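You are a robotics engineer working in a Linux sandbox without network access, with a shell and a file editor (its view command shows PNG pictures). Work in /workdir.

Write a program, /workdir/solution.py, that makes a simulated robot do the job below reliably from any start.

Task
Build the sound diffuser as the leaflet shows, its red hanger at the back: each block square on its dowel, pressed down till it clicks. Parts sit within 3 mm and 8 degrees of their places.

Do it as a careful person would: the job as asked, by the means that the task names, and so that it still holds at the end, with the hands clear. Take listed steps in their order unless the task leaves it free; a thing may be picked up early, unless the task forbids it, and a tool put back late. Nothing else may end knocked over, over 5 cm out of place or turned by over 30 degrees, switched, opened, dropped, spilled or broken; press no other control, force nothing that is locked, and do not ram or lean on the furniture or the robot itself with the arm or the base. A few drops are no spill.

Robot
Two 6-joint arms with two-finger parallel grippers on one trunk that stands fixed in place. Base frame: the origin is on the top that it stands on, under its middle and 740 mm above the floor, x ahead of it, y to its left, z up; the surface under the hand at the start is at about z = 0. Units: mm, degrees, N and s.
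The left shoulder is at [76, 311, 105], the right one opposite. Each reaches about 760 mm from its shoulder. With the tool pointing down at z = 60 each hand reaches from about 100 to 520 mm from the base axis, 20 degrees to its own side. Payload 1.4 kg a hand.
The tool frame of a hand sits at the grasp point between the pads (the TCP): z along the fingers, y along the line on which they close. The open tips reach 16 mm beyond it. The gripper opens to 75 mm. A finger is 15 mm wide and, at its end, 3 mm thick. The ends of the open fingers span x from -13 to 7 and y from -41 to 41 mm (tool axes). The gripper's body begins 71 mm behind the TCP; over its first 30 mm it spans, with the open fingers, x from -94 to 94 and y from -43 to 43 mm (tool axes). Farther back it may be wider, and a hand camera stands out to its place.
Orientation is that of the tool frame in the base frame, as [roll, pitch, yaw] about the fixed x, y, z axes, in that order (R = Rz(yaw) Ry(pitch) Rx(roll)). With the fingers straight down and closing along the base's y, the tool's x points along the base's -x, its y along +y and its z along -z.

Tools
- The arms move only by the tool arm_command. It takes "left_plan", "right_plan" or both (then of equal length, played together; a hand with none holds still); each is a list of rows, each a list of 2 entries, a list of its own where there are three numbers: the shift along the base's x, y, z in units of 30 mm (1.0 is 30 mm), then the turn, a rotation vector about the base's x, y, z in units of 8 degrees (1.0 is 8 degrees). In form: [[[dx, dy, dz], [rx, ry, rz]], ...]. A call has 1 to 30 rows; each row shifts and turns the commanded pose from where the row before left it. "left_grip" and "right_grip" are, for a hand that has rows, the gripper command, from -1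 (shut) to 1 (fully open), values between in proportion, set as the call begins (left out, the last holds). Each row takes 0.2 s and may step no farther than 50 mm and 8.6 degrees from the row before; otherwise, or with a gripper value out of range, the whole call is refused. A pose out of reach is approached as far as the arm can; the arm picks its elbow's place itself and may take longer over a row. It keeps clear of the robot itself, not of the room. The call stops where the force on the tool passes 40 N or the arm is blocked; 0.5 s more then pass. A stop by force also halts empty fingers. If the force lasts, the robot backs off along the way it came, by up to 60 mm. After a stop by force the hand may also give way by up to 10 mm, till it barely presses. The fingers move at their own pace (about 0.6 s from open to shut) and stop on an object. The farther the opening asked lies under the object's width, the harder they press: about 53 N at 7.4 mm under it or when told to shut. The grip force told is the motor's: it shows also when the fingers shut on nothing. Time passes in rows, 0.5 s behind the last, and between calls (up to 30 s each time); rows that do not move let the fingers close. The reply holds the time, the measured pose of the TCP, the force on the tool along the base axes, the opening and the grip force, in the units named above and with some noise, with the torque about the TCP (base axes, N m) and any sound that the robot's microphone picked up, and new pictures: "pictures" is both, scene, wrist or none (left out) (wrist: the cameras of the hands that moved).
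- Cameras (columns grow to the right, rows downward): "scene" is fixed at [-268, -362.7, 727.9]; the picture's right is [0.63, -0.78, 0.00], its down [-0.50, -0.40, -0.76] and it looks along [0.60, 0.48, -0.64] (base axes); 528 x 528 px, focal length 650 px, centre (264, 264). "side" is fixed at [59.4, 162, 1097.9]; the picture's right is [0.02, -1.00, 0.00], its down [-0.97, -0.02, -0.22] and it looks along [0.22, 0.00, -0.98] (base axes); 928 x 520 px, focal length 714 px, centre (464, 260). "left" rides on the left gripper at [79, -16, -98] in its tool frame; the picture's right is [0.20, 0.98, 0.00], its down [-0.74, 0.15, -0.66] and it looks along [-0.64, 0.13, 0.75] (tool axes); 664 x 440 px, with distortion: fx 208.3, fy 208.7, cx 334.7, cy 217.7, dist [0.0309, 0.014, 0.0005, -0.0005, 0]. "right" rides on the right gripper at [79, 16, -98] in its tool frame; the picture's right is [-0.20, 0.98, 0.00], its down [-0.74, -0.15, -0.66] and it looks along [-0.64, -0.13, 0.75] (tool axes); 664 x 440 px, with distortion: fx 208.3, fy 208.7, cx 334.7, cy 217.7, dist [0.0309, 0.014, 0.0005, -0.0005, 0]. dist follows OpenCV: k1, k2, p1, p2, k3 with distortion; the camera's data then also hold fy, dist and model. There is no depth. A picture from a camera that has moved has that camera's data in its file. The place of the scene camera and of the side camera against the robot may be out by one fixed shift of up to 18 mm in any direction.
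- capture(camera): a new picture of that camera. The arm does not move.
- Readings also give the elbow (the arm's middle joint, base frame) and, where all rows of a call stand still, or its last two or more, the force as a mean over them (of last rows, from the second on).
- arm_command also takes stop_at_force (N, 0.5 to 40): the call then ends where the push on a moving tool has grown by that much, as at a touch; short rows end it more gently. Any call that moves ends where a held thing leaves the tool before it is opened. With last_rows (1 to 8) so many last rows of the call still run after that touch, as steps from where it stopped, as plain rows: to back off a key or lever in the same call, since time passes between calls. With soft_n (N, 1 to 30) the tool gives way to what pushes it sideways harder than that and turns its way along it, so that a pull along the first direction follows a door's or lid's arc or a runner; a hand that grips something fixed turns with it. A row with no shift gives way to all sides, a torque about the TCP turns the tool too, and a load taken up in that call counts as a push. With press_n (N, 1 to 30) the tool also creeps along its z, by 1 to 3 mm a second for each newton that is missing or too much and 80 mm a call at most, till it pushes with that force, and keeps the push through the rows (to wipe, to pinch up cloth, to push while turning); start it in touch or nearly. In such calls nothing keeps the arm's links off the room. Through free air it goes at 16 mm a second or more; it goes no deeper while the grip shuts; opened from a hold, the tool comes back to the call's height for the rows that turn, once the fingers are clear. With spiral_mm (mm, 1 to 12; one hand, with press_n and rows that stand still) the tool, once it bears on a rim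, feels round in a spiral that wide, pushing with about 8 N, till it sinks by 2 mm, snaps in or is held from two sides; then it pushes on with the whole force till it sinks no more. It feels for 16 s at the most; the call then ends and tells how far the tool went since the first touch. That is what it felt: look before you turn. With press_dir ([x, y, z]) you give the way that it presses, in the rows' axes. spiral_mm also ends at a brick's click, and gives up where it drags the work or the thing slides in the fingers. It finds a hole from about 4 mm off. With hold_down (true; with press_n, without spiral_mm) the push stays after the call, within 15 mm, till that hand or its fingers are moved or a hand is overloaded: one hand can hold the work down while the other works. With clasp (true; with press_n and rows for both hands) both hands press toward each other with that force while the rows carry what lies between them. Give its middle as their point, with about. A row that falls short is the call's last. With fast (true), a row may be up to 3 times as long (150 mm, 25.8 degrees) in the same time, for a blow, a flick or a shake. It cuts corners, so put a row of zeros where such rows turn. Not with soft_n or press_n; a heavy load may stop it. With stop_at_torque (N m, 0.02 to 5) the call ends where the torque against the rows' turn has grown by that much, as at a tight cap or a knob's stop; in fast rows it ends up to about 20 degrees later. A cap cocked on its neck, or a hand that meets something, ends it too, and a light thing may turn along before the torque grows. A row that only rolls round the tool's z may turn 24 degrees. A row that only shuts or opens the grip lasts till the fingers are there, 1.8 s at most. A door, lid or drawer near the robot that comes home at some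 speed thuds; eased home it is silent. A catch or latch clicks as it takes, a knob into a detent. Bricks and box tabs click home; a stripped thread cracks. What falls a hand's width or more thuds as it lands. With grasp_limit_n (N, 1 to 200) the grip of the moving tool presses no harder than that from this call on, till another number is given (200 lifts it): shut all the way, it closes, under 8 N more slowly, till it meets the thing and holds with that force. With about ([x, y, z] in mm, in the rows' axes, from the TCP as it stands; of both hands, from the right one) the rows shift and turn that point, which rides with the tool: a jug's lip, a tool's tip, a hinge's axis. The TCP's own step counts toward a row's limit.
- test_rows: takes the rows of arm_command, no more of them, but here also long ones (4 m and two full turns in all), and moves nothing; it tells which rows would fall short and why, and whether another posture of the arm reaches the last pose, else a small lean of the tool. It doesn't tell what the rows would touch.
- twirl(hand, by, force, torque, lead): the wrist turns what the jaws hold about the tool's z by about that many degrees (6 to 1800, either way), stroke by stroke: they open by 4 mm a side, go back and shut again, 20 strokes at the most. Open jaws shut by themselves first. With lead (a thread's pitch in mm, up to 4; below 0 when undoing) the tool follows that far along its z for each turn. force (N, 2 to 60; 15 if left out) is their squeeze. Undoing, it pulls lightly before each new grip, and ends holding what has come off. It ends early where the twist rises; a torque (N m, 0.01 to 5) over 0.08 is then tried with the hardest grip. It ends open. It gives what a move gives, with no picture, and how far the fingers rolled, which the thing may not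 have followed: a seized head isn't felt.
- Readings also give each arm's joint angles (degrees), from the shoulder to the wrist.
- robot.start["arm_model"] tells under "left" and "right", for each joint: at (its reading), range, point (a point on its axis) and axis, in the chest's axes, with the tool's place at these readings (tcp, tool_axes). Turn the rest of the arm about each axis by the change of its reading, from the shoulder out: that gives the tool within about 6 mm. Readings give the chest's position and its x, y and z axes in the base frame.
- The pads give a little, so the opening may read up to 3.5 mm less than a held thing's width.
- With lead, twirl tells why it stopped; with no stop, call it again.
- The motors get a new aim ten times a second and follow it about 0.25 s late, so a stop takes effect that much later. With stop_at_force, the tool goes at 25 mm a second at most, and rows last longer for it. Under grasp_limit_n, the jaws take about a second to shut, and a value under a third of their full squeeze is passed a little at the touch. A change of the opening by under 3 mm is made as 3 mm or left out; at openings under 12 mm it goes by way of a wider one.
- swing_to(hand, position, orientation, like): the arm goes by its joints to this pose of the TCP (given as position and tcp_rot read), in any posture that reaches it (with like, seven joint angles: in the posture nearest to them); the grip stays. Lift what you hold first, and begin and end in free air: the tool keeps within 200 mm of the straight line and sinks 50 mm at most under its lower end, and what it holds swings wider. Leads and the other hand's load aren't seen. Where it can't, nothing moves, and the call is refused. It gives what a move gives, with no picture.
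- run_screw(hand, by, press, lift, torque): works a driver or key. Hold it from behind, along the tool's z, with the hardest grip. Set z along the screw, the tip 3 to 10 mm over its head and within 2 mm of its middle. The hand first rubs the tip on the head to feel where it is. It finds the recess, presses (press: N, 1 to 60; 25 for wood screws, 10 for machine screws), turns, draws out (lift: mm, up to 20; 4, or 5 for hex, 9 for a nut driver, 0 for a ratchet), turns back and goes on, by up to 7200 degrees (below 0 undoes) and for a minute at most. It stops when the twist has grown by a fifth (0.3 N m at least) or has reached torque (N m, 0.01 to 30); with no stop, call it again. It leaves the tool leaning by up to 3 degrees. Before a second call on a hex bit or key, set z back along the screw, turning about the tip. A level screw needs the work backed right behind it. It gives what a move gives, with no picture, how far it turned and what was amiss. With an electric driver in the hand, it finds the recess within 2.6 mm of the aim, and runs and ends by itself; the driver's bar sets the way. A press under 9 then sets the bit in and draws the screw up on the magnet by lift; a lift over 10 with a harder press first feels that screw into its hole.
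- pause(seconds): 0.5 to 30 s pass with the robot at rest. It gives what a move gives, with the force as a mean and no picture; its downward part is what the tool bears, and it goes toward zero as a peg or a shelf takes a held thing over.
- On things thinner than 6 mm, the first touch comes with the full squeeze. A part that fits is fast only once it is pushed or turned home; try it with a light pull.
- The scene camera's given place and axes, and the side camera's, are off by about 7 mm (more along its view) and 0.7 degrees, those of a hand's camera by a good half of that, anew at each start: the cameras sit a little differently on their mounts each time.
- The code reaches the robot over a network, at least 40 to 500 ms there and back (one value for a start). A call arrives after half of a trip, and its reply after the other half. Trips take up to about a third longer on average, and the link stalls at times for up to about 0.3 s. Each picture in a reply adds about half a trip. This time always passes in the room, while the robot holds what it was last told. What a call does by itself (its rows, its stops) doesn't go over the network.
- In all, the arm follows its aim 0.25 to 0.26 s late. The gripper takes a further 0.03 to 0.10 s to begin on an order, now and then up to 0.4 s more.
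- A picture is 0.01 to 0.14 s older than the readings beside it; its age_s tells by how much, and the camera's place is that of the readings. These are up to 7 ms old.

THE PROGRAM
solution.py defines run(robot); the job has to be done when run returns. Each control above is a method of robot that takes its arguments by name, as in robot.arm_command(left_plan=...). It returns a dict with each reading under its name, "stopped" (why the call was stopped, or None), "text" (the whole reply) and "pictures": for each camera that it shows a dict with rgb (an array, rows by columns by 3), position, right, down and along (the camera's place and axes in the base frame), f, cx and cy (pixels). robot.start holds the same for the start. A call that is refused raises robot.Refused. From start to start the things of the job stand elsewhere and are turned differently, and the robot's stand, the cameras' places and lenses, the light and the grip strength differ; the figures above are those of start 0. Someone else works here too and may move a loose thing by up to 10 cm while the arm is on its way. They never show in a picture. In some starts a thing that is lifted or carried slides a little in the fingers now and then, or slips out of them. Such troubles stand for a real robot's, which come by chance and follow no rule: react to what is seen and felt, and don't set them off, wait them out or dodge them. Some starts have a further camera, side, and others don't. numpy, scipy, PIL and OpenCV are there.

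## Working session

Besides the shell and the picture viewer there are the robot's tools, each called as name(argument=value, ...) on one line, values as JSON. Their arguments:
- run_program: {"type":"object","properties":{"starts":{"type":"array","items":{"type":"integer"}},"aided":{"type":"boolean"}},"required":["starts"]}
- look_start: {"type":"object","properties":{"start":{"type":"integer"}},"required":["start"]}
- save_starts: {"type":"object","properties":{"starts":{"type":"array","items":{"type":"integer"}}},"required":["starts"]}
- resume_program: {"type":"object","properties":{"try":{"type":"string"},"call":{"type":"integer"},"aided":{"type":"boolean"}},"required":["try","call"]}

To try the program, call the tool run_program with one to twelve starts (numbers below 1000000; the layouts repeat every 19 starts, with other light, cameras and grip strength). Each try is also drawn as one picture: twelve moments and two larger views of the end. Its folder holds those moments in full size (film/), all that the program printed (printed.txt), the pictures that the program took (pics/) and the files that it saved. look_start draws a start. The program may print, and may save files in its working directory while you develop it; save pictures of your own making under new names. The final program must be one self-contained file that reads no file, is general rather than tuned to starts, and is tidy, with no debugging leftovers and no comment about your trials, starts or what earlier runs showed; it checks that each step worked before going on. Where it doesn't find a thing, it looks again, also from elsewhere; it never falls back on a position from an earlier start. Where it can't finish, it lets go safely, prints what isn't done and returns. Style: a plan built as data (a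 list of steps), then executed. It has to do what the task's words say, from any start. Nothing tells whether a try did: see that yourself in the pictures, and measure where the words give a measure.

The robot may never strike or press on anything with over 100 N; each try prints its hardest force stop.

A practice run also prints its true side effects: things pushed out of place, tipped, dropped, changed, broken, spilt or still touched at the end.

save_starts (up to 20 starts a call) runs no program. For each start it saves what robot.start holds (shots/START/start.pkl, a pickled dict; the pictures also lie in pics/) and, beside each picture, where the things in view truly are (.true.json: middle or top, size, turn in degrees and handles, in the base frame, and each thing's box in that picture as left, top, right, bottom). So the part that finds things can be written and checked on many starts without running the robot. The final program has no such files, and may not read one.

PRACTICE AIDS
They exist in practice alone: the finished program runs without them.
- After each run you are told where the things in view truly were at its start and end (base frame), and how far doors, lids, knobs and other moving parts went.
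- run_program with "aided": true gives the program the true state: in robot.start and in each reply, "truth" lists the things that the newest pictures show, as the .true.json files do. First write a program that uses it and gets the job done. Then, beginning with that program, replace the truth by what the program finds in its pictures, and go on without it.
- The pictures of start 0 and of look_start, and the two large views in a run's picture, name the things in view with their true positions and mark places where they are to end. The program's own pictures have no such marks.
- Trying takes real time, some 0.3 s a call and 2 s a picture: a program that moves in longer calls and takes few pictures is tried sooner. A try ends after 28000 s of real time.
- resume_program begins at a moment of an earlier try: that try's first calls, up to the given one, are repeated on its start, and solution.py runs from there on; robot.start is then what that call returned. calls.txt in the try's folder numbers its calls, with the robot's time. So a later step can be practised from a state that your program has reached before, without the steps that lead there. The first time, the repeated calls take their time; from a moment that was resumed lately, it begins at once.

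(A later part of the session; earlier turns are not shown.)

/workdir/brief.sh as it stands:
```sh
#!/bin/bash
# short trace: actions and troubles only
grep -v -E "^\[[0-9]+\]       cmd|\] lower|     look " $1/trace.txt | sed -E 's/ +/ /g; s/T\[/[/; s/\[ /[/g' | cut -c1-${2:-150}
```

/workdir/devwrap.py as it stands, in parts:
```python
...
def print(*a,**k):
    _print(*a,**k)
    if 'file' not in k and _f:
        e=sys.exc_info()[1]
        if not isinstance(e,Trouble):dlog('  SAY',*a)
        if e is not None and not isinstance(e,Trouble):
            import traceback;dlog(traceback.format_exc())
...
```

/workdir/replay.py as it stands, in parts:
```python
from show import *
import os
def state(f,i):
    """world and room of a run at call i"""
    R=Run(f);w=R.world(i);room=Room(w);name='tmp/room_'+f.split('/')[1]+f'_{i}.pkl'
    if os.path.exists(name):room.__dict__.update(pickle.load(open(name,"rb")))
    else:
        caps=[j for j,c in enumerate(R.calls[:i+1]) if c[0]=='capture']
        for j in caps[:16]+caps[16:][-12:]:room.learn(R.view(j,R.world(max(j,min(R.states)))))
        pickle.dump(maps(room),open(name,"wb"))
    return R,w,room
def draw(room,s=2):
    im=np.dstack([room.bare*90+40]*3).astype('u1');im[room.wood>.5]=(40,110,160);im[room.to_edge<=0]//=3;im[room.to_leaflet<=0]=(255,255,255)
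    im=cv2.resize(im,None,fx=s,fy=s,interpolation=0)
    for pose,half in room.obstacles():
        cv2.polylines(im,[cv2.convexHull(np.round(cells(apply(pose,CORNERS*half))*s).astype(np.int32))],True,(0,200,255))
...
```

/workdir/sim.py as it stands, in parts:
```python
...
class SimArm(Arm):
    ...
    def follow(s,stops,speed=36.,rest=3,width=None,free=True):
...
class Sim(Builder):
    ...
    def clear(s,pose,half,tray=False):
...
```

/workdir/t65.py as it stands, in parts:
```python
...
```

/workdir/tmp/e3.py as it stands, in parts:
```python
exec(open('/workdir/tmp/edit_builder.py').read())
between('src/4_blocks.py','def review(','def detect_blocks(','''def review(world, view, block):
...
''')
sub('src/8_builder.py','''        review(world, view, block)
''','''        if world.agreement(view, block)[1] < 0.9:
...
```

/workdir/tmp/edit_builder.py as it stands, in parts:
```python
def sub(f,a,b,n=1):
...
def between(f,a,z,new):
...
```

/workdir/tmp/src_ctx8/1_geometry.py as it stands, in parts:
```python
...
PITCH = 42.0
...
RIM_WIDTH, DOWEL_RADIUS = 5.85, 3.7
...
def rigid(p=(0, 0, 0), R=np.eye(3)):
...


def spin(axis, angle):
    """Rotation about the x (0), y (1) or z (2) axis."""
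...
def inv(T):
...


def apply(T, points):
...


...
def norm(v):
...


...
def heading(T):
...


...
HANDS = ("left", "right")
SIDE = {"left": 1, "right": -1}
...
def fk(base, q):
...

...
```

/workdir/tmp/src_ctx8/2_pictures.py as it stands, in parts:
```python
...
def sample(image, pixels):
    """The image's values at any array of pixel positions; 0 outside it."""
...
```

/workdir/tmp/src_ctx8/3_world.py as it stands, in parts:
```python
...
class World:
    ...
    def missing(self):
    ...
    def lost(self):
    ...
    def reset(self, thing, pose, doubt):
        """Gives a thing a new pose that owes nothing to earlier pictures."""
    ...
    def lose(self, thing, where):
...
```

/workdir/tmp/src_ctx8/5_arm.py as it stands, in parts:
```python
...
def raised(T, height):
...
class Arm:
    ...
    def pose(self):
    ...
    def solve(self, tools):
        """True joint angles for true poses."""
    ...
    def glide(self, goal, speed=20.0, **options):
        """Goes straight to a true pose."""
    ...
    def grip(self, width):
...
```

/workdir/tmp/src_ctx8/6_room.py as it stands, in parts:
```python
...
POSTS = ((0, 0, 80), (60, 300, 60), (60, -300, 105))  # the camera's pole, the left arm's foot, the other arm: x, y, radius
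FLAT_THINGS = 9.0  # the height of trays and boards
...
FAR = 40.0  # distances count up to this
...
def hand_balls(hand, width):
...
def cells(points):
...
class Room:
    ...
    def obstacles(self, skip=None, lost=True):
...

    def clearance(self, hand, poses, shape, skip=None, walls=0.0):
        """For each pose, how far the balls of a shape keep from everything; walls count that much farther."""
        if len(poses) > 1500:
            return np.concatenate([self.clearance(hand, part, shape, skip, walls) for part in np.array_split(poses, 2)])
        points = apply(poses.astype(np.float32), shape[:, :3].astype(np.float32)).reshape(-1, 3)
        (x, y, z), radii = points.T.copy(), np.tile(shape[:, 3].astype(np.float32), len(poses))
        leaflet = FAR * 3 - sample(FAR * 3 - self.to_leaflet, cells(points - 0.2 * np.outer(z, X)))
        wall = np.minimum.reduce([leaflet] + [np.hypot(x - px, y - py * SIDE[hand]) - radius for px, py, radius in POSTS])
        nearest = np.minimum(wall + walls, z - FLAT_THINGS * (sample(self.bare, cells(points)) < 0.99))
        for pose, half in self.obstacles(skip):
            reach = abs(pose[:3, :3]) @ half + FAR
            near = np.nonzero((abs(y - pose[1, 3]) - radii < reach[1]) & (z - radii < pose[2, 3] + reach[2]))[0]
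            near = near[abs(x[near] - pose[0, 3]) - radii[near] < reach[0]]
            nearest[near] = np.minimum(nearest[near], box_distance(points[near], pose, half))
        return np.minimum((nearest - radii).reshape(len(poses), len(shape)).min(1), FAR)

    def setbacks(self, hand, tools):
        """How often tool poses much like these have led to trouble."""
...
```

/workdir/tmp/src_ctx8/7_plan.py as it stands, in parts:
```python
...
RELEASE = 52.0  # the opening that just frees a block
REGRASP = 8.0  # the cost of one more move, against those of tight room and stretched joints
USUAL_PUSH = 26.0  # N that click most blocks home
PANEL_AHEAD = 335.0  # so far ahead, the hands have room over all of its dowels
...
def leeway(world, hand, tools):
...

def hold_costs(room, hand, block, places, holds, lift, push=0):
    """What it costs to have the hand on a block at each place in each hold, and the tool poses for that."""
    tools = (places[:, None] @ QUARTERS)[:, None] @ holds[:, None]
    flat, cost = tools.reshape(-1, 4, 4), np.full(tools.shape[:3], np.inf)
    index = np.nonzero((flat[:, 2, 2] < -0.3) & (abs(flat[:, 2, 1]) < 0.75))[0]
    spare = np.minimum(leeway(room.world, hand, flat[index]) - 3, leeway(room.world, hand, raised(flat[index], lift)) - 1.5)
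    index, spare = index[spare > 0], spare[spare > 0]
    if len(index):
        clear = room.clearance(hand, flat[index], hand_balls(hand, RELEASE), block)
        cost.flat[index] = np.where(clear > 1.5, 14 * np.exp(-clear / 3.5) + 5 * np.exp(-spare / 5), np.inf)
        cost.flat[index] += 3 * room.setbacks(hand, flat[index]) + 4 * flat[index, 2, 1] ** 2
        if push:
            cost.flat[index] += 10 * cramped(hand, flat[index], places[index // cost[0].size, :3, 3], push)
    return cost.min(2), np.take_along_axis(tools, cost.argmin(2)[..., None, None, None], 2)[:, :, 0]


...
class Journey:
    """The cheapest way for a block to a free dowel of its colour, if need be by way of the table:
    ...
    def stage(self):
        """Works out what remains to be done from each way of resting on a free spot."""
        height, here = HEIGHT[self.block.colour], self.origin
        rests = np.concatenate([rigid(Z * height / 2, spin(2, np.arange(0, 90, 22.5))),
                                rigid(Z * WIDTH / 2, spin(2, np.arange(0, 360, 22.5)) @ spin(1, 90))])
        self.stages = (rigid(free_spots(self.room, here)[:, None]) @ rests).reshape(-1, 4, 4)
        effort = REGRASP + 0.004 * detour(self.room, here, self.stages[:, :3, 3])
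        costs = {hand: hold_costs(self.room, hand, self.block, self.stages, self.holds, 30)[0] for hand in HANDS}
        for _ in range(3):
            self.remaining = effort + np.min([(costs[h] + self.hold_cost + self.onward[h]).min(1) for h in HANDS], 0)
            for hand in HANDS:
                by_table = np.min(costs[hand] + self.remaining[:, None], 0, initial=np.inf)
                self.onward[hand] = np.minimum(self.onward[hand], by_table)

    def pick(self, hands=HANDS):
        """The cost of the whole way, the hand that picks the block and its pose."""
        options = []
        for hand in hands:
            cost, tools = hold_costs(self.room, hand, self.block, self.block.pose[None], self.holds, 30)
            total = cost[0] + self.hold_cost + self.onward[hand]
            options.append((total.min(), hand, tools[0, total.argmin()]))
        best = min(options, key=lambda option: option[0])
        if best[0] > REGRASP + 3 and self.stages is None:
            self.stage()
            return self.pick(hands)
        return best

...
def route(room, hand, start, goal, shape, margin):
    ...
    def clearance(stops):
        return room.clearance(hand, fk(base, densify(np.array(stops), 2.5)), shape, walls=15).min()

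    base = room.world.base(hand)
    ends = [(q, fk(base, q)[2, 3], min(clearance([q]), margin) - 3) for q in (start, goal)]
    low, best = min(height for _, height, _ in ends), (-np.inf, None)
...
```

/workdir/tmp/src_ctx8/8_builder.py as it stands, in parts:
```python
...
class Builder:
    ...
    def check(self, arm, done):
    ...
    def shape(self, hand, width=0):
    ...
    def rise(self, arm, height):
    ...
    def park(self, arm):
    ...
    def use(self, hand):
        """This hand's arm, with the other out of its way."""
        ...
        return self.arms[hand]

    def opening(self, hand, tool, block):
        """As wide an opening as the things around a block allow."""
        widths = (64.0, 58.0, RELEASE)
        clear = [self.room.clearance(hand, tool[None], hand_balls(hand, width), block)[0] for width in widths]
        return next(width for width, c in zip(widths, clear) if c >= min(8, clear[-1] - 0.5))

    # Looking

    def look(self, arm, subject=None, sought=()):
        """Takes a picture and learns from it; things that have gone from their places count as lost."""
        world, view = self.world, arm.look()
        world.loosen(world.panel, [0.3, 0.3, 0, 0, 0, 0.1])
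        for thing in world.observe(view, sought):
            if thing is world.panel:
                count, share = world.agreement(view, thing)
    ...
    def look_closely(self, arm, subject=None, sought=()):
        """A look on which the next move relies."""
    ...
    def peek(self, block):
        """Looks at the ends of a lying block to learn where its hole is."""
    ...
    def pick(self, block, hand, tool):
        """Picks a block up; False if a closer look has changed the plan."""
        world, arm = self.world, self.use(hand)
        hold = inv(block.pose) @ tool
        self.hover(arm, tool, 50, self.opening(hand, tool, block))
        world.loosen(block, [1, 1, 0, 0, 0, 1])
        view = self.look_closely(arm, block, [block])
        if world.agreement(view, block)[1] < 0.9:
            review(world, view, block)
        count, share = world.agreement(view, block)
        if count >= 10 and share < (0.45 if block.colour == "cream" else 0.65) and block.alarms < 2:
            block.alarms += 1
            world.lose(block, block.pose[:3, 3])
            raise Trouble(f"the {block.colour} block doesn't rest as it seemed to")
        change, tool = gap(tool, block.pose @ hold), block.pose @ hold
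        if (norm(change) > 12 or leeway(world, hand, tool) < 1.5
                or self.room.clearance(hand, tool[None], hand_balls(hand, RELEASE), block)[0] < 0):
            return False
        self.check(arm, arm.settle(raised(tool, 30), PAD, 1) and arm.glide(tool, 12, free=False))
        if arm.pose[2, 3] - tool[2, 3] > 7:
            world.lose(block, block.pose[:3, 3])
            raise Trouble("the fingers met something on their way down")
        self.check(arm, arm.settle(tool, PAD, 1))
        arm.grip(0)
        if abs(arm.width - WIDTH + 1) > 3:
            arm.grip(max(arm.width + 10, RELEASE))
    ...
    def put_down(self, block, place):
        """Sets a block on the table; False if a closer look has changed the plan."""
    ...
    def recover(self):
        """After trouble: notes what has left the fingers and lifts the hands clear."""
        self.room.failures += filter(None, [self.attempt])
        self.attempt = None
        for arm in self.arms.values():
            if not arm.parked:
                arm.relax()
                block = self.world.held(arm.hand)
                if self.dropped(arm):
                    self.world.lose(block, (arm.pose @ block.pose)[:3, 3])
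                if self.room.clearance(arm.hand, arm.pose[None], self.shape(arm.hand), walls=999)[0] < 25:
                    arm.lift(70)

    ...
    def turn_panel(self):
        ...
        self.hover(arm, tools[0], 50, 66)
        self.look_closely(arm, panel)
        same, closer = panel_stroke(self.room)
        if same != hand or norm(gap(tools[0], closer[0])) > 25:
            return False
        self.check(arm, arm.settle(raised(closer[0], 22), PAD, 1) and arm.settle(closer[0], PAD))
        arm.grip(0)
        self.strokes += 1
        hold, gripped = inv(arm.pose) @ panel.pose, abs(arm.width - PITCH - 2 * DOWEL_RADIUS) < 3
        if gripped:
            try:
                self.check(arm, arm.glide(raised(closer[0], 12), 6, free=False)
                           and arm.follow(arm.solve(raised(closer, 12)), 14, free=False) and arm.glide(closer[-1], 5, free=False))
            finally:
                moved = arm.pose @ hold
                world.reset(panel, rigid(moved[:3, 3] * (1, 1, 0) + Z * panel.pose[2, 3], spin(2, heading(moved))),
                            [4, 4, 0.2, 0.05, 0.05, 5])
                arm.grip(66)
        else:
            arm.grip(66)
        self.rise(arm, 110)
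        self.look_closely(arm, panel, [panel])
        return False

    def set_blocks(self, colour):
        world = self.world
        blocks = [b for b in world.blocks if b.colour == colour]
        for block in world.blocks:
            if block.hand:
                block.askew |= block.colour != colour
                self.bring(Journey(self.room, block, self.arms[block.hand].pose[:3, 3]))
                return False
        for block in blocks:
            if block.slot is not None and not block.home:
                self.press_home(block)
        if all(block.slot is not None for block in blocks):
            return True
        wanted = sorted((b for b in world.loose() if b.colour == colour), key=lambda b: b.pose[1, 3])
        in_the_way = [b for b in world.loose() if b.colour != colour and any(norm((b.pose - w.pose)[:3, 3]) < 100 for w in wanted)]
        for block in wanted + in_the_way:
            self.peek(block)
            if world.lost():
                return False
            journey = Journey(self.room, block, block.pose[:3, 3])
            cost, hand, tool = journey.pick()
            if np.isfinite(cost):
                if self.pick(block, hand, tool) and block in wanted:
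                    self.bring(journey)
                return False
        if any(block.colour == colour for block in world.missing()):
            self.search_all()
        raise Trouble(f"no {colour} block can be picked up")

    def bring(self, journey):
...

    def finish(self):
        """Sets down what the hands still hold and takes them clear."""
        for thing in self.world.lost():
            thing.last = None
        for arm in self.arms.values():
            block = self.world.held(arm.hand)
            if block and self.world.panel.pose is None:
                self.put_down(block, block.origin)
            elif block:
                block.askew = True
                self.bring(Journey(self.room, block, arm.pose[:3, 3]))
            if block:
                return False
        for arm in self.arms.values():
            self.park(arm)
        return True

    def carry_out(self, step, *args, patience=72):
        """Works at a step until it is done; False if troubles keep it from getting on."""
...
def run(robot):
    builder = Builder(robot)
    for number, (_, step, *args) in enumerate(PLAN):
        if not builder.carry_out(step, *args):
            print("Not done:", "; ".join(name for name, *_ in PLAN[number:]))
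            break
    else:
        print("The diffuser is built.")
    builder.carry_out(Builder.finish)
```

```bash
cd /workdir; cat > tmp/e1.py <<'EOF'
exec(open('/workdir/tmp/edit_builder.py').read())
B,P,R='src/8_builder.py','src/7_plan.py','src/6_room.py'
# 1 panel stroke
between(B,'''        hold, gripped = inv(arm.pose) @ panel.pose''','''        self.look_closely(arm, panel, [panel])''','''        hold = inv(arm.pose) @ panel.pose
        try:
            if abs(arm.width - PITCH - 2 * DOWEL_RADIUS) < 3:
                self.check(arm, arm.glide(raised(closer[0], 12), 6, free=False)
                           and arm.follow(arm.solve(raised(closer, 12)), 14, free=False) and arm.glide(closer[-1], 5, free=False))
            moved = arm.pose @ hold
            world.reset(panel, rigid(moved[:3, 3] * (1, 1, 0) + Z * panel.pose[2, 3], spin(2, heading(moved))),
                        [4, 4, 0.2, 0.05, 0.05, 5])
            arm.grip(66)
            self.rise(arm, 110)
        except Trouble:
            arm.grip(66)
            world.lose(panel, arm.pose[:3, 3])
            raise
''')
# 2 route
sub(R,'''    def clearance(self, hand, poses, shape, skip=None, walls=0.0):''','''    def to_walls(self, hand, points):
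        """How far points are from the leaflet and the posts."""
        x, y, z = np.moveaxis(points, -1, 0).copy()
        leaflet = FAR * 3 - sample(FAR * 3 - self.to_leaflet, cells(points - 0.2 * z[..., None] * X))
        return np.minimum.reduce([leaflet] + [np.hypot(x - px, y - py * SIDE[hand]) - radius for px, py, radius in POSTS])

    def clearance(self, hand, poses, shape, skip=None, walls=0.0):''')
between(R,'''        leaflet = FAR * 3 - sample(FAR * 3 - self.to_leaflet, cells(points - 0.2 * np.outer(z, X)))''','''        for pose, half in self.obstacles(skip):''','''        nearest = np.minimum(self.to_walls(hand, points) + walls, z - FLAT_THINGS * (sample(self.bare, cells(points)) < 0.99))
''')
sub(P,'''shape, walls=15).min()

    base = room.world.base(hand)
''','''shape, walls=walls).min()

    base = room.world.base(hand)
    walls = max(15, 20 - np.min(room.to_walls(hand, apply(fk(base, np.array([start, goal])), shape[:, :3])) - shape[:, 3]))
''')
# 3 tight holds, 4 setbacks
sub(P,'''USUAL_PUSH = 26.0''','''TIGHT = 100.0  # the cost of a hold in which the hand may brush something
USUAL_PUSH = 26.0''')
sub(P,'''def hold_costs(room, hand, block, places, holds, lift, push=0):''','''def hold_costs(room, hand, block, places, holds, lift, push=0, least=1.5):''')
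sub(P,'''        cost.flat[index] = np.where(clear > 1.5, 14 * np.exp(-clear / 3.5) + 5 * np.exp(-spare / 5), np.inf)
        cost.flat[index] += 3 * room.setbacks(hand, flat[index]) + 4 * flat[index, 2, 1] ** 2''','''        cost.flat[index] = np.where(clear > least, 14 * np.exp(-clear / 3.5) + TIGHT * (clear < 1.5), np.inf)
        cost.flat[index] += 5 * np.exp(-spare / 5) + 4 * flat[index, 2, 1] ** 2 + 3 * room.setbacks(hand, flat[index]) ** 3''')
sub(P,'''    def pick(self, hands=HANDS):''','''    def pick(self):''')
sub(P,'''        for hand in hands:
            cost, tools = hold_costs(self.room, hand, self.block, self.block.pose[None], self.holds, 30)''','''        for hand in HANDS:
            cost, tools = hold_costs(self.room, hand, self.block, self.block.pose[None], self.holds, 30, least=-7)''')
sub(P,'''            return self.pick(hands)''','''            return self.pick()''')
between(B,'''        widths = (64.0, 58.0, RELEASE)''','''    # Looking''','''        clear = {width: self.room.clearance(hand, tool[None], hand_balls(hand, width), block)[0] for width in (64, 58, RELEASE, 46)}
        enough = max(min(clear[RELEASE], 8.5), min(clear[46], 0)) - 0.5
        return next(width for width in clear if clear[width] >= enough)

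''')
sub(B,'''        world, arm = self.world, self.use(hand)
        hold = inv(block.pose) @ tool
''','''        def space():
            return self.room.clearance(hand, tool[None], hand_balls(hand, RELEASE), block)[0]

        world, arm = self.world, self.use(hand)
        hold, least = inv(block.pose) @ tool, min(space() - 1.5, 0)
''')
sub(B,'''        if (norm(change) > 12 or leeway(world, hand, tool) < 1.5
                or self.room.clearance(hand, tool[None], hand_balls(hand, RELEASE), block)[0] < 0):
''','''        if norm(change) > 12 or leeway(world, hand, tool) < 1.5 or space() < least:
''')
between(B,'''        for block in wanted + in_the_way:''','''        if any(block.colour == colour for block in world.missing()):''','''        best = (np.inf,)
        for block in wanted + in_the_way:
            self.peek(block)
            if world.lost():
                return False
            journey = Journey(self.room, block, block.pose[:3, 3])
            best = min(best, (*journey.pick(), journey), key=lambda option: option[0])
            if best[0] < TIGHT:
                break
        if np.isfinite(best[0]):
            _, hand, tool, journey = best
            if self.pick(journey.block, hand, tool) and journey.block in wanted:
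                self.bring(journey)
            return False
''')
between(B,'''    def finish(self):''','''        for arm in self.arms.values():
            self.park(arm)
        return True''','''    def finish(self, back):
        """Sets down what the hands still hold, on a free spot or back where it was, and takes them clear."""
        for thing in self.world.lost():
            thing.last = None
        for block in filter(None, map(self.world.held, HANDS)):
            block.askew = True
            if back:
                self.put_down(block, block.origin)
            else:
                self.bring(Journey(self.room, block, self.arms[block.hand].pose[:3, 3]))
            return False
''')
sub(B,'''    builder.carry_out(Builder.finish)''','''    if not any(builder.carry_out(Builder.finish, back, patience=24) for back in (False, True)):
        print("Not done: taking the hands clear")''')
EOF
python3 tmp/e1.py && bash dev.sh && export OMP_NUM_THREADS=1 && python3 t65.py; cat dv.py | head -20; cat sim.py | head -60
```

```text
023_start1 [429.9 291.   19.8] [-1.0, -0.0, -0.0] leaflet [32.1]
   left 422 reach 336 best spare 23.3 clear [-3.2 -3.2 -3.1] narrow/no walls [3.2 3.3 4.3]
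   right 422 reach 17 best spare 44.0 clear [-19.3 -18.6 -16.5] narrow/no walls [-17.7 -17.7 -14.7]
   pick (np.float64(158.30242381833477), 'left')
023_start3 [309.7 123.7  78.1] [-0.91, 0.41, -0.08] leaflet [196.4]
   left 464 reach 135 best spare 46.3 clear [-2.5 -2.3 -2.2] narrow/no walls [-0.6 -0.4 -0. ]
   right 464 reach 0 best spare -102.0 clear [-99] narrow/no walls [-99]
   pick (np.float64(138.0448509866474), 'left')
023_start10 [ 523.7 -140.5   19.9] [-1.0, 0.0, 0.0] leaflet [6.4]
   left 422 reach 39 best spare 57.4 clear [-6.1 -4.8 -4.8] narrow/no walls [4.8 4.9 6.3]
   right 422 reach 39 best spare 4.9 clear [-12. -12. -12.] narrow/no walls [17.4 17.4 17.4]
   pick (np.float64(204.6164706718264), 'left')
023_start12 [165.6 214.4  19.6] [-1.0, 0.01, -0.01] leaflet [352.4]
   left 422 reach 141 best spare 29.5 clear [0.8 1.1 1.3] narrow/no walls [5.4 6.1 6.3]
   right 422 reach 149 best spare 30.9 clear [-5.7 -5.6 -3.7] narrow/no walls [5.4 6.2 6.2]
   pick (np.float64(134.1911932249725), 'left')
import subprocess;subprocess.run(['python3','/workdir/build.py'])
from core import *
from devlog import load
from mont import mont
import glob,time,sys,pickle
np.set_printoptions(precision=1,suppress=True,linewidth=200)
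def read_pose(r,h): return rigid(r[h+'_position'],Rotation.from_euler('xyz',r[h+'_tcp_rot'],degrees=True).as_matrix())
def views_of(L,n=16):
    V=[];white={}
    for _,k,r in L[1:]:
        for h,p in r.get('pictures',{}).items():
            if h in HANDS and len(V)<n:
                v=View(p,h,ik(BASE[h],read_pose(r,h)),r[h+'_gripper_width'],white.get(h));white[h]=v.white;v.rgb=p['rgb'];V.append(v)
    return V
def overlay(w,v,things=None,s=1,gain=1.4):
    im=cv2.resize(np.clip(v.image[:,:,::-1]*gain*(.7+.3*(v.clear[...,None]>0)),0,255).astype('u1'),None,fx=s,fy=s)
    for t in things or [w.panel]+w.loose()+[b for b in w.blocks if b.hand==v.hand]:
        if t.pose is None:continue
        e,o=w.shown(v,t)
        for u,k in zip(v.project(e[:,:3]),o):cv2.circle(im,tuple(np.round((u+.5)*s-.5).astype(int)),int(s>1),(255,255,0) if k else (255,0,255),-1)
"""kinematic planner test: true arms, no pictures"""
from replay import *
import core,collections
RUNS={0:'015_start0',1:'015_start1',2:'015_start2',3:'015_start3',7:'015_start7',18:'015_start18',4:'013_start4'}
def first(s):
    name=f'tmp/first{s}.pkl'
    if not os.path.exists(name):
        f='runs/'+RUNS[s];R=Run(f);i=min(R.states);R,w,room=state(f,i);room=Room(w)
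        for j in [j for j,c in enumerate(R.calls[:i]) if c[0]=='capture']:room.learn(R.view(j,w))
        pickle.dump((R.calls[0][2],R.states[i],maps(room)),open(name,'wb'))
    return pickle.load(open(name,'rb'))
class Fake:
    Refused=KeyError
class SimArm(Arm):
    def command(s,aims=(),rest=2,width=None):
        if width is not None:s.width=width or (49.4 if s.B.turning else 39.2)
        return True
    def follow(s,stops,speed=36.,rest=3,width=None,free=True):
        stops=np.array(stops)-s.world.offset(s.hand)
        if slack(stops).min()<-9:raise Trouble('a pose is out of reach')
        P=fk(BASE[s.hand],densify(np.vstack([s.q,within(stops,1.)])))[:,:3,3];b=s.world.held(s.hand)
        if b and P[:,2].max()>215:s.B.say('      high',P[:,2].max().round(),P[0].round(),P[-1].round())
        if b:s.B.len+=norm(np.diff(P,axis=0)).sum();s.B.top.append(P[:,2].max())
        s.q=within(stops,1.)[-1];return s.command(width=width)
    def thread(s,*a):return True
    def pressing(s,*a):return s.q
    def reaches(s,*a):s.clicked=True;return True
    def feel_round(s):pass
class Sim(Builder):
    turning=False
    def __init__(s,start,mod=None,verbose=False):
        st,(e,T),mp=first(start);rb=Fake();rb.start=st;Builder.__init__(s,rb);w=s.world;s.verbose=verbose
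        w.errors={h:np.r_[v,np.zeros(24-len(v))] for h,v in e.items()}
        for t,(c,p,h,sl,su) in zip([w.panel]+w.blocks,T):t.pose,t.sure=p,6
        s.room.__dict__.update({k:m.copy() for k,m in mp.items()})
        s.arms={h:SimArm(rb,w,h) for h in HANDS};s.len=0;s.top=[];s.n=collections.Counter()
        for a in s.arms.values():a.B=s;a.q=a.solve(tool_pose((250,475*SIDE[a.hand],175),35*SIDE[a.hand],10))-w.offset(a.hand);a.parked=True
        w.agreement=lambda *a:(0,0)
        if mod:mod(s)
    def clear(s,pose,half,tray=False):
        m=np.zeros(s.room.bare.shape,'u1');fill(m,cells(apply(pose,CORNERS*(half+14))));(s.room.wood if tray else s.room.bare)[m>0]=1
    def look(s,arm,*a):return None
    def turn_panel(s):
        s.turning=True;old=s.world.panel.pose
        r=Builder.turn_panel(s);s.turning=False
        if old is not s.world.panel.pose:s.n['turn']+=1;s.clear(old@rigid((0,14,0)),np.array([126,77,0]))
        return r
    def say(s,*a):
        if s.verbose:print('   ',*a)
    def pick(s,b,hand,tool):
        p=b.pose;s.say('pick',b.colour,p[:3,3].round(),'_|'[int(p[2,2]>.7)],hand,ik(BASE[hand],tool).round());r=Builder.pick(s,b,hand,tool);s.n['pick']+=1
        s.clear(p,block_half(b.colour)-6,p[2,3]-abs(p[2,:3])@block_half(b.colour)>3)
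        return r
    def put_down(s,b,place):
        r=Builder.put_down(s,b,place);s.n['put']+=1;s.say('  put',place[:3,3].round(),'_|'[int(place[2,2]>.7)],s.arms[s.attempt[0]].q.round());return r
    def insert(s,b,slot):s.say('  insert',slot);return Builder.insert(s,b,slot)
    def search_all(s):pass
def play(start,**k):
    t=time.time();S=Sim(start,**k);ok=True
    for name,step,*args in PLAN[1:-1]:
```

```bash
cd /workdir; export OMP_NUM_THREADS=1; sed -n 60,90p sim.py; timeout 550 python3 sim.py 0 1 7 2>&1 | tail -12 | cut -c1-200
```

```text
    for name,step,*args in PLAN[1:-1]:
        if not S.carry_out(getattr(Sim,step.__name__),*args,patience=9):ok=False;break
    P=S.world.panel.pose
    print('start',start,'ok' if ok else 'FAIL',len(S.world.seated()),dict(S.n),'carry m',round(S.len/1000,1),'top',np.percentile(S.top or [0],[90,100]).round(),'panel',P[:2,3].round(),round(heading(P)),'t',round(time.time()-t),flush=True)
    return S
if __name__=='__main__':
    v='-v' in sys.argv
    for s in [int(a) for a in sys.argv[1:] if a!='-v'] or RUNS:play(s,verbose=v)
    fits = [(1.2 * world.closeness(view, block), before, block.sure)]
                   ~~~~~~~~~~~~~~~^^^^^^^^^^^^^
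  File "/workdir/core.py", line 764, in closeness
    edges, outline = self.shown(view, thing)
                     ~~~~~~~~~~^^^^^^^^^^^^^
  File "/workdir/core.py", line 648, in shown
    return visible_edges(view, edges, self.boxes(view))
                                      ~~~~~~~~~~^^^^^^
  File "/workdir/core.py", line 637, in boxes
    blocks = self.loose() + [b for b in self.blocks if b.hand == view.hand]
                                                                 ^^^^^^^^^
AttributeError: 'NoneType' object has no attribute 'hand'
```

```bash
cd /workdir; export OMP_NUM_THREADS=1; sed -i 's/w.agreement=lambda \*a:(0,0)/w.agreement=lambda *a:(0,1)/' sim.py; timeout 560 python3 sim.py 0 1 7 2>&1 | tail -12 | cut -c1-200
```

```text
start 0 ok 18 {'turn': 1, 'pick': 25, 'put': 7} carry m 12.8 top [182. 296.] panel [333. 177.] -90 t 43
start 1 ok 18 {'turn': 1, 'pick': 25, 'put': 7} carry m 13.2 top [185. 265.] panel [321. 215.] -90 t 38
start 7 ok 18 {'turn': 2, 'pick': 31, 'put': 13} carry m 15.5 top [178. 251.] panel [293. 172.] -90 t 70
```

run_program(starts=[1,3,4,10,12], aided=true)

```text
start 1: the program ran to its end; ended at 2533 s after 1261 calls; force stops 0; side effects: df block0 was dropped, not set down; df block4 was dropped, not set down; df block3 was dropped, not set down; df block1 was dropped, not set down; picture: runs/024_start1/film.png
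truly, at the start (base frame, mm): diffuser panel middle [266.0, 280.0, 14.0], turned -179.0 degrees; brown diffuser block middle [389.0, 589.0, 51.0], turned -88.0 degrees; brown diffuser block middle [389.0, 19.0, 51.0], turned -84.0 degrees; brown diffuser block middle [389.0, 515.0, 51.0], turned -86.0 degrees; brown diffuser block middle [389.0, -55.0, 51.0], turned -94.0 degrees; brown diffuser block middle [389.0, 441.0, 51.0], turned -93.0 degrees; blue diffuser block middle [389.0, -129.0, 41.0], turned -85.0 degrees; blue diffuser block middle [344.0, 678.0, 20.0], turned 21.0 degrees; blue diffuser block middle [315.0, 19.0, 41.0], turned -86.0 degrees; blue diffuser block middle [315.0, 515.0, 41.0], turned -86.0 degrees; orange diffuser block middle [321.0, -98.0, 26.0], turned 14.0 degrees; orange diffuser block middle [315.0, 441.0, 31.0], turned -93.0 degrees; orange diffuser block middle [281.0, -217.0, 20.0], turned 63.0 degrees; orange diffuser block middle [266.0, 590.0, 26.0], turned -155.0 degrees; cream diffuser block middle [241.0, 19.0, 21.0], turned -91.0 degrees; cream diffuser block middle [243.0, 500.0, 21.0], turned -173.0 degrees
truly, at the end (base frame, mm): diffuser panel middle [327.0, 208.0, 14.0], turned -87.0 degrees; brown diffuser block middle [448.0, 366.0, 26.0], turned 173.0 degrees; brown diffuser block middle [265.0, 310.0, 59.0], turned -178.0 degrees; brown diffuser block middle [354.0, 230.0, 59.0], turned -177.0 degrees; brown diffuser block middle [309.0, 270.0, 59.0], turned 93.0 degrees; brown diffuser block middle [318.0, 102.0, 59.0], turned -177.0 degrees; blue diffuser block middle [358.0, 146.0, 49.0], turned -87.0 degrees; blue diffuser block middle [349.0, 314.0, 49.0], turned 93.0 degrees; blue diffuser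 block middle [314.0, 186.0, 49.0], turned -87.0 degrees; blue diffuser block middle [270.0, 226.0, 49.0], turned -177.0 degrees; orange diffuser block middle [272.0, 184.0, 39.0], turned 3.0 degrees; orange diffuser block middle [307.0, 312.0, 39.0], turned -87.0 degrees; orange diffuser block middle [276.0, 100.0, 39.0], turned 3.0 degrees; orange diffuser block middle [356.0, 188.0, 39.0], turned -177.0 degrees; cream diffuser block middle [312.0, 228.0, 29.0], turned -87.0 degrees; cream diffuser block middle [316.0, 144.0, 29.0], turned -177.0 degrees
Trying again: the fingers met something on their way down.
Trying again: a block has slipped out of the left hand.
Trying again: a block has slipped out of the right hand.
Trying again: a block has slipped out of the left hand.
Trying again: there is no clear way.
Trying again: the left arm was stopped: out of reach.
Trying again: a block has slipped out of the left hand.
Trying again: the brown block doesn't rest as it seemed to.
Trying again: a block has slipped out of the left hand.
Trying again: a block has slipped out of the left hand.
Trying again: a block has slipped out of the left hand.
Trying again: no brown block can be picked up.
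Not done: setting the brown blocks; looking the work over
calls 1261 cpu 284 seated 17 home 17 heading -87.3

start 3: the program ran to its end; ended at 1488 s after 678 calls; force stops 0; side effects: df block6 on the floor; picture: runs/024_start3/film.png
truly, at the start (base frame, mm): diffuser panel middle [277.0, 211.0, 14.0], turned 164.0 degrees; brown diffuser block middle [430.0, 548.0, 51.0], turned -71.0 degrees; brown diffuser block middle [423.0, -3.0, 51.0], turned -87.0 degrees; brown diffuser block middle [439.0, 465.0, 51.0], turned -86.0 degrees; brown diffuser block middle [419.0, -77.0, 51.0], turned -97.0 degrees; brown diffuser block middle [439.0, 391.0, 51.0], turned -93.0 degrees; blue diffuser block middle [459.0, -269.0, 20.0], turned -9.0 degrees; blue diffuser block middle [342.0, 531.0, 26.0], turned 10.0 degrees; blue diffuser block middle [349.0, 0.0, 41.0], turned -88.0 degrees; blue diffuser block middle [365.0, 465.0, 41.0], turned -86.0 degrees; orange diffuser block middle [345.0, -73.0, 31.0], turned -93.0 degrees; orange diffuser block middle [365.0, 391.0, 31.0], turned -93.0 degrees; orange diffuser block middle [369.0, -242.0, 20.0], turned -101.0 degrees; orange diffuser block middle [326.0, 628.0, 20.0], turned -36.0 degrees; cream diffuser block middle [275.0, 4.0, 21.0], turned -94.0 degrees; cream diffuser block middle [304.0, 460.0, 21.0], turned -180.0 degrees
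truly, at the end (base frame, mm): diffuser panel middle [347.0, 196.0, 14.0], turned -89.0 degrees; brown diffuser block middle [430.0, 548.0, 51.0], turned -71.0 degrees; brown diffuser block middle [423.0, -3.0, 51.0], turned -87.0 degrees; brown diffuser block middle [439.0, 465.0, 51.0], turned -86.0 degrees; brown diffuser block middle [419.0, -77.0, 51.0], turned -97.0 degrees; brown diffuser block middle [439.0, 391.0, 51.0], turned -93.0 degrees; blue diffuser block middle [333.0, 175.0, 49.0], turned 1.0 degrees; blue diffuser block middle [-791.0, -36.0, -720.0], turned 20.0 degrees; blue diffuser block middle [290.0, 216.0, 49.0], turned -179.0 degrees; blue diffuser block middle [376.0, 134.0, 49.0], turned -179.0 degrees; orange diffuser block middle [292.0, 90.0, 39.0], turned 1.0 degrees; orange diffuser block middle [291.0, 174.0, 39.0], turned -89.0 degrees; orange diffuser block middle [375.0, 176.0, 39.0], turned 1.0 degrees; orange diffuser block middle [331.0, 301.0, 39.0], turned 91.0 degrees; cream diffuser block middle [332.0, 217.0, 29.0], turned -179.0 degrees; cream diffuser block middle [290.0, 258.0, 29.0], turned -179.0 degrees
Trying again: a block has slipped out of the right hand.
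Trying again: something isn't where it was.
Trying again: a block has slipped out of the left hand.
Trying again: no blue block can be picked up.
Not done: setting the blue blocks; setting the brown blocks; looking the work over
calls 678 cpu 211 seated 12 home 12 heading -90.2

start 4: the program ran to its end; ended at 2079 s after 992 calls; force stops 0; side effects: df block4 was dropped, not set down; df block2 was dropped, not set down; df block7 was dropped, not set down; picture: runs/024_start4/film.png
truly, at the start (base frame, mm): diffuser panel middle [270.0, 113.0, 14.0], turned -172.0 degrees; brown diffuser block middle [464.0, 523.0, 22.0], turned -180.0 degrees; brown diffuser block middle [454.0, -124.0, 51.0], turned -87.0 degrees; brown diffuser block middle [439.0, 365.0, 51.0], turned -86.0 degrees; brown diffuser block middle [451.0, -198.0, 51.0], turned -96.0 degrees; brown diffuser block middle [439.0, 291.0, 51.0], turned -93.0 degrees; blue diffuser block middle [444.0, -259.0, 26.0], turned -105.0 degrees; blue diffuser block middle [320.0, 529.0, 20.0], turned -175.0 degrees; blue diffuser block middle [380.0, -122.0, 41.0], turned -88.0 degrees; blue diffuser block middle [365.0, 365.0, 41.0], turned -86.0 degrees; orange diffuser block middle [377.0, -195.0, 31.0], turned -93.0 degrees; orange diffuser block middle [365.0, 291.0, 31.0], turned -93.0 degrees; orange diffuser block middle [354.0, -356.0, 20.0], turned -130.0 degrees; orange diffuser block middle [291.0, 439.0, 31.0], turned -93.0 degrees; cream diffuser block middle [306.0, -119.0, 21.0], turned -93.0 degrees; cream diffuser block middle [291.0, 365.0, 21.0], turned -90.0 degrees
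truly, at the end (base frame, mm): diffuser panel middle [314.0, 78.0, 14.0], turned -89.0 degrees; brown diffuser block middle [257.0, 182.0, 59.0], turned 91.0 degrees; brown diffuser block middle [342.0, 99.0, 59.0], turned 1.0 degrees; brown diffuser block middle [274.0, 233.0, 26.0], turned -88.0 degrees; brown diffuser block middle [302.0, -28.0, 59.0], turned -179.0 degrees; brown diffuser block middle [299.0, 140.0, 59.0], turned -90.0 degrees; blue diffuser block middle [343.0, 15.0, 49.0], turned 1.0 degrees; blue diffuser block middle [341.0, 183.0, 49.0], turned 91.0 degrees; blue diffuser block middle [300.0, 56.0, 49.0], turned -89.0 degrees; blue diffuser block middle [258.0, 98.0, 49.0], turned -179.0 degrees; orange diffuser block middle [342.0, 57.0, 39.0], turned 2.0 degrees; orange diffuser block middle [258.0, 56.0, 39.0], turned -90.0 degrees; orange diffuser block middle [260.0, -28.0, 39.0], turned 1.0 degrees; orange diffuser block middle [299.0, 182.0, 39.0], turned -89.0 degrees; cream diffuser block middle [300.0, 98.0, 29.0], turned 1.0 degrees; cream diffuser block middle [341.0, 141.0, 29.0], turned -89.0 degrees
Trying again: a block has slipped out of the right hand.
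Trying again: a block has slipped out of the left hand.
Trying again: a block has slipped out of the right hand.
Trying again: a block has slipped out of the left hand.
Trying again: a block has slipped out of the left hand.
Trying again: the left arm was stopped: out of reach.
Not done: setting the brown blocks; looking the work over
calls 992 cpu 267 seated 17 home 17 heading -89.9

start 10: the program ran to its end; ended at 2166 s after 1110 calls; force stops 0; side effects: none; picture: runs/024_start10/film.png
truly, at the start (base frame, mm): diffuser panel middle [278.0, 71.0, 14.0], turned -1.0 degrees; brown diffuser block middle [384.0, 529.0, 20.0], turned -80.0 degrees; brown diffuser block middle [435.0, -81.0, 51.0], turned -81.0 degrees; brown diffuser block middle [439.0, 389.0, 26.0], turned -100.0 degrees; brown diffuser block middle [439.0, -155.0, 51.0], turned -91.0 degrees; brown diffuser block middle [439.0, 291.0, 51.0], turned -93.0 degrees; blue diffuser block middle [443.0, -229.0, 41.0], turned -82.0 degrees; blue diffuser block middle [308.0, 522.0, 20.0], turned -70.0 degrees; blue diffuser block middle [361.0, -85.0, 41.0], turned -82.0 degrees; blue diffuser block middle [350.0, 356.0, 26.0], turned -87.0 degrees; orange diffuser block middle [365.0, -159.0, 31.0], turned -87.0 degrees; orange diffuser block middle [365.0, 291.0, 31.0], turned -93.0 degrees; orange diffuser block middle [361.0, -354.0, 20.0], turned 21.0 degrees; orange diffuser block middle [291.0, 439.0, 31.0], turned -93.0 degrees; cream diffuser block middle [287.0, -89.0, 21.0], turned -88.0 degrees; cream diffuser block middle [291.0, 365.0, 21.0], turned -90.0 degrees
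truly, at the end (base frame, mm): diffuser panel middle [315.0, 115.0, 14.0], turned -90.0 degrees; brown diffuser block middle [260.0, 221.0, 59.0], turned -90.0 degrees; brown diffuser block middle [258.0, 53.0, 59.0], turned -91.0 degrees; brown diffuser block middle [301.0, 179.0, 59.0], turned -1.0 degrees; brown diffuser block middle [300.0, 11.0, 59.0], turned -90.0 degrees; brown diffuser block middle [343.0, 136.0, 59.0], turned -91.0 degrees; blue diffuser block middle [342.0, 52.0, 49.0], turned -89.0 degrees; blue diffuser block middle [259.0, 137.0, 49.0], turned 90.0 degrees; blue diffuser block middle [301.0, 95.0, 49.0], turned -180.0 degrees; blue diffuser block middle [344.0, 220.0, 49.0], turned 180.0 degrees; orange diffuser block middle [258.0, 11.0, 39.0], turned 0.0 degrees; orange diffuser block middle [302.0, 221.0, 39.0], turned -90.0 degrees; orange diffuser block middle [259.0, 95.0, 39.0], turned -90.0 degrees; orange diffuser block middle [343.0, 94.0, 39.0], turned -180.0 degrees; cream diffuser block middle [301.0, 137.0, 29.0], turned -90.0 degrees; cream diffuser block middle [343.0, 178.0, 29.0], turned -90.0 degrees
Trying again: a block has slipped out of the left hand.
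Trying again: a block has slipped out of the left hand.
Trying again: a block has slipped out of the right hand.
Trying again: a block has slipped out of the left hand.
Trying again: a block has slipped out of the left hand.
Trying again: a block has slipped out of the left hand.
The diffuser is built.
calls 1110 cpu 189 seated 18 home 18 heading -90.6

start 12: the program ran to its end; ended at 2721 s after 1226 calls; force stops 0; side effects: df block6 was dropped, not set down; df block7 was dropped, not set down; picture: runs/024_start12/film.png
truly, at the start (base frame, mm): diffuser panel middle [331.0, 176.0, 14.0], turned 37.0 degrees; brown diffuser block middle [429.0, 615.0, 20.0], turned -3.0 degrees; brown diffuser block middle [439.0, -31.0, 51.0], turned -84.0 degrees; brown diffuser block middle [439.0, 465.0, 51.0], turned -86.0 degrees; brown diffuser block middle [442.0, -112.0, 26.0], turned -79.0 degrees; brown diffuser block middle [439.0, 391.0, 51.0], turned -93.0 degrees; blue diffuser block middle [431.0, -262.0, 20.0], turned 93.0 degrees; blue diffuser block middle [386.0, 534.0, 26.0], turned -22.0 degrees; blue diffuser block middle [365.0, -31.0, 41.0], turned -86.0 degrees; blue diffuser block middle [365.0, 465.0, 41.0], turned -86.0 degrees; orange diffuser block middle [365.0, -105.0, 31.0], turned -90.0 degrees; orange diffuser block middle [365.0, 391.0, 31.0], turned -93.0 degrees; orange diffuser block middle [365.0, -179.0, 31.0], turned -93.0 degrees; orange diffuser block middle [291.0, 539.0, 31.0], turned -93.0 degrees; cream diffuser block middle [291.0, -31.0, 21.0], turned -91.0 degrees; cream diffuser block middle [302.0, 454.0, 21.0], turned -69.0 degrees
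truly, at the end (base frame, mm): diffuser panel middle [306.0, 201.0, 14.0], turned -91.0 degrees; brown diffuser block middle [429.0, 615.0, 20.0], turned -3.0 degrees; brown diffuser block middle [439.0, -31.0, 51.0], turned -84.0 degrees; brown diffuser block middle [439.0, 465.0, 51.0], turned -86.0 degrees; brown diffuser block middle [442.0, -112.0, 26.0], turned -74.0 degrees; brown diffuser block middle [446.0, 395.0, 51.0], turned -108.0 degrees; blue diffuser block middle [251.0, 223.0, 49.0], turned 89.0 degrees; blue diffuser block middle [336.0, 306.0, 49.0], turned -180.0 degrees; blue diffuser block middle [103.0, 3.0, 20.0], turned -107.0 degrees; blue diffuser block middle [292.0, 180.0, 49.0], turned 0.0 degrees; orange diffuser block middle [250.0, 181.0, 39.0], turned -90.0 degrees; orange diffuser block middle [294.0, 306.0, 39.0], turned -91.0 degrees; orange diffuser block middle [249.0, 97.0, 39.0], turned -89.0 degrees; orange diffuser block middle [334.0, 180.0, 39.0], turned 179.0 degrees; cream diffuser block middle [251.0, 265.0, 29.0], turned -1.0 degrees; cream diffuser block middle [293.0, 222.0, 29.0], turned -91.0 degrees
Trying again: a block has slipped out of the right hand.
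Trying again: a block has slipped out of the left hand.
Trying again: a block has slipped out of the right hand.
Trying again: a block has slipped out of the left hand.
Trying again: a block has slipped out of the left hand.
Trying again: no blue block can be picked up.
Not done: setting the blue blocks; setting the brown blocks; looking the work over
calls 1226 cpu 446 seated 12 home 12 heading -90.4
```

```bash
cd /workdir; for s in 1 4 12; do echo "=== $s"; ./brief.sh runs/024_start$s 130 | grep -v recover | tail -32 | uniq -f1 | tail -22; done
```

```text
=== 1
[1155] pick brown#7_[449.5 487. 27.8]s6.0 left [460.9 514.7 40.2]t13y69
[1164] put_down brown#7(hand)[33.5 0. 13. ]s6.0 [316. 484. 26.]t90y-45
[1172] pick brown#7_[315.6 482.1 26. ]s4.0 left [293.9 504.1 37.6]t-30y135
[1180] put_down brown#7(hand)[21. 0. 25.3]s4.0 [256. 580. 51.]t-180y180
[1188] pick brown#7|[257.3 582.1 51. ]s4.0 left [257.3 579.6 85.7]t20y90
[1196] insert brown#7(hand)[8.4 0. 32.5]s4.0 (1 5)
[1219] pick brown#2|[388.1 590. 51.2]s6.0 left [383.8 589.9 85.4]t30y1
[1226] insert brown#2(hand)[14.4 0. 31.2]s6.0 (2 4)
[1226] !! TEST DROP brown#2(hand)[14.4 0. 31.2]s6.0
[1229] !! TROUBLE a block has slipped out of the left hand
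[1230] regain
[1230] search ([415.5 337.4 0. ]) <9> 3
[1237] find ( )
[1241] !! TROUBLE no brown block can be picked up
[1260] SAY Not done: setting the brown blocks; looking the work over
[1261] SAY calls 1261 cpu 284 seated 17 home 17 heading -87.3
=== 4
[962] pick brown#11_[265.4 232.5 26.2]s2.2 left [223.6 227.2 36.8]t-30y169
[964] !! TROUBLE the left arm was stopped: out of reach
[965] pick brown#11_[265.4 232.5 26.2]s2.2 left [223.6 227.2 36.8]t-30y169
[967] !! TROUBLE the left arm was stopped: out of reach
[968] pick brown#11_[265.4 232.5 26.2]s2.2 left [223.6 227.2 36.8]t-30y169
[970] !! TROUBLE the left arm was stopped: out of reach
[971] pick brown#11_[265.4 232.5 26.2]s2.2 left [223.6 227.2 36.8]t-30y169
[973] !! TROUBLE the left arm was stopped: out of reach
[974] pick brown#11_[265.4 232.5 26.2]s2.2 left [223.6 227.2 36.8]t-30y169
[976] !! TROUBLE the left arm was stopped: out of reach
[977] pick brown#11_[265.4 232.5 26.2]s2.2 left [223.6 227.2 36.8]t-30y169
[979] !! TROUBLE the left arm was stopped: out of reach
[980] pick brown#11_[265.4 232.5 26.2]s2.2 left [223.6 227.2 36.8]t-30y169
[982] !! TROUBLE the left arm was stopped: out of reach
[983] pick brown#11_[265.4 232.5 26.2]s2.2 left [223.6 227.2 36.8]t-30y169
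[985] !! TROUBLE the left arm was stopped: out of reach
[986] pick brown#11_[265.4 232.5 26.2]s2.2 left [223.6 227.2 36.8]t-30y169
[988] !! TROUBLE the left arm was stopped: out of reach
[989] pick brown#11_[265.4 232.5 26.2]s2.2 left [223.6 227.2 36.8]t-30y169
[991] !! TROUBLE the left arm was stopped: out of reach
[991] SAY Not done: setting the brown blocks; looking the work over
[992] SAY calls 992 cpu 267 seated 17 home 17 heading -89.9
=== 12
[1124] !! TEST DROP blue#4(hand)[-14. 0. 16.]s6.0
[1127] !! TROUBLE a block has slipped out of the left hand
[1129] regain
[1129] search ([350.5 427.4 0. ]) <9> 3
[1136] find ( )
[1138] pick blue#4_[346.2 425.3 25.3]s4.2 left [340.1 445.3 36.9]t-30y106
[1147] put_down blue#4(hand)[12.3 0. 20.3]s4.2 [316. 520. 41.]t-180y180
[1156] pick blue#4|[316.5 521.1 41. ]s4.2 left [316.7 521.1 77. ]t5y-0
[1158] !! pick -> False
[1158] pick blue#4|[336.1 520.2 41.1]s4.1 left [336.2 520.3 77.2]t5y0
[1167] insert blue#4(hand)[3.8 0. 33.9]s5.0 (0 0)
[1198] press_home blue#4
[1208] !! TROUBLE no blue block can be picked up
[1225] SAY Not done: setting the blue blocks; setting the brown blocks; looking the work over
[1226] SAY calls 1226 cpu 446 seated 12 home 12 heading -90.4
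```

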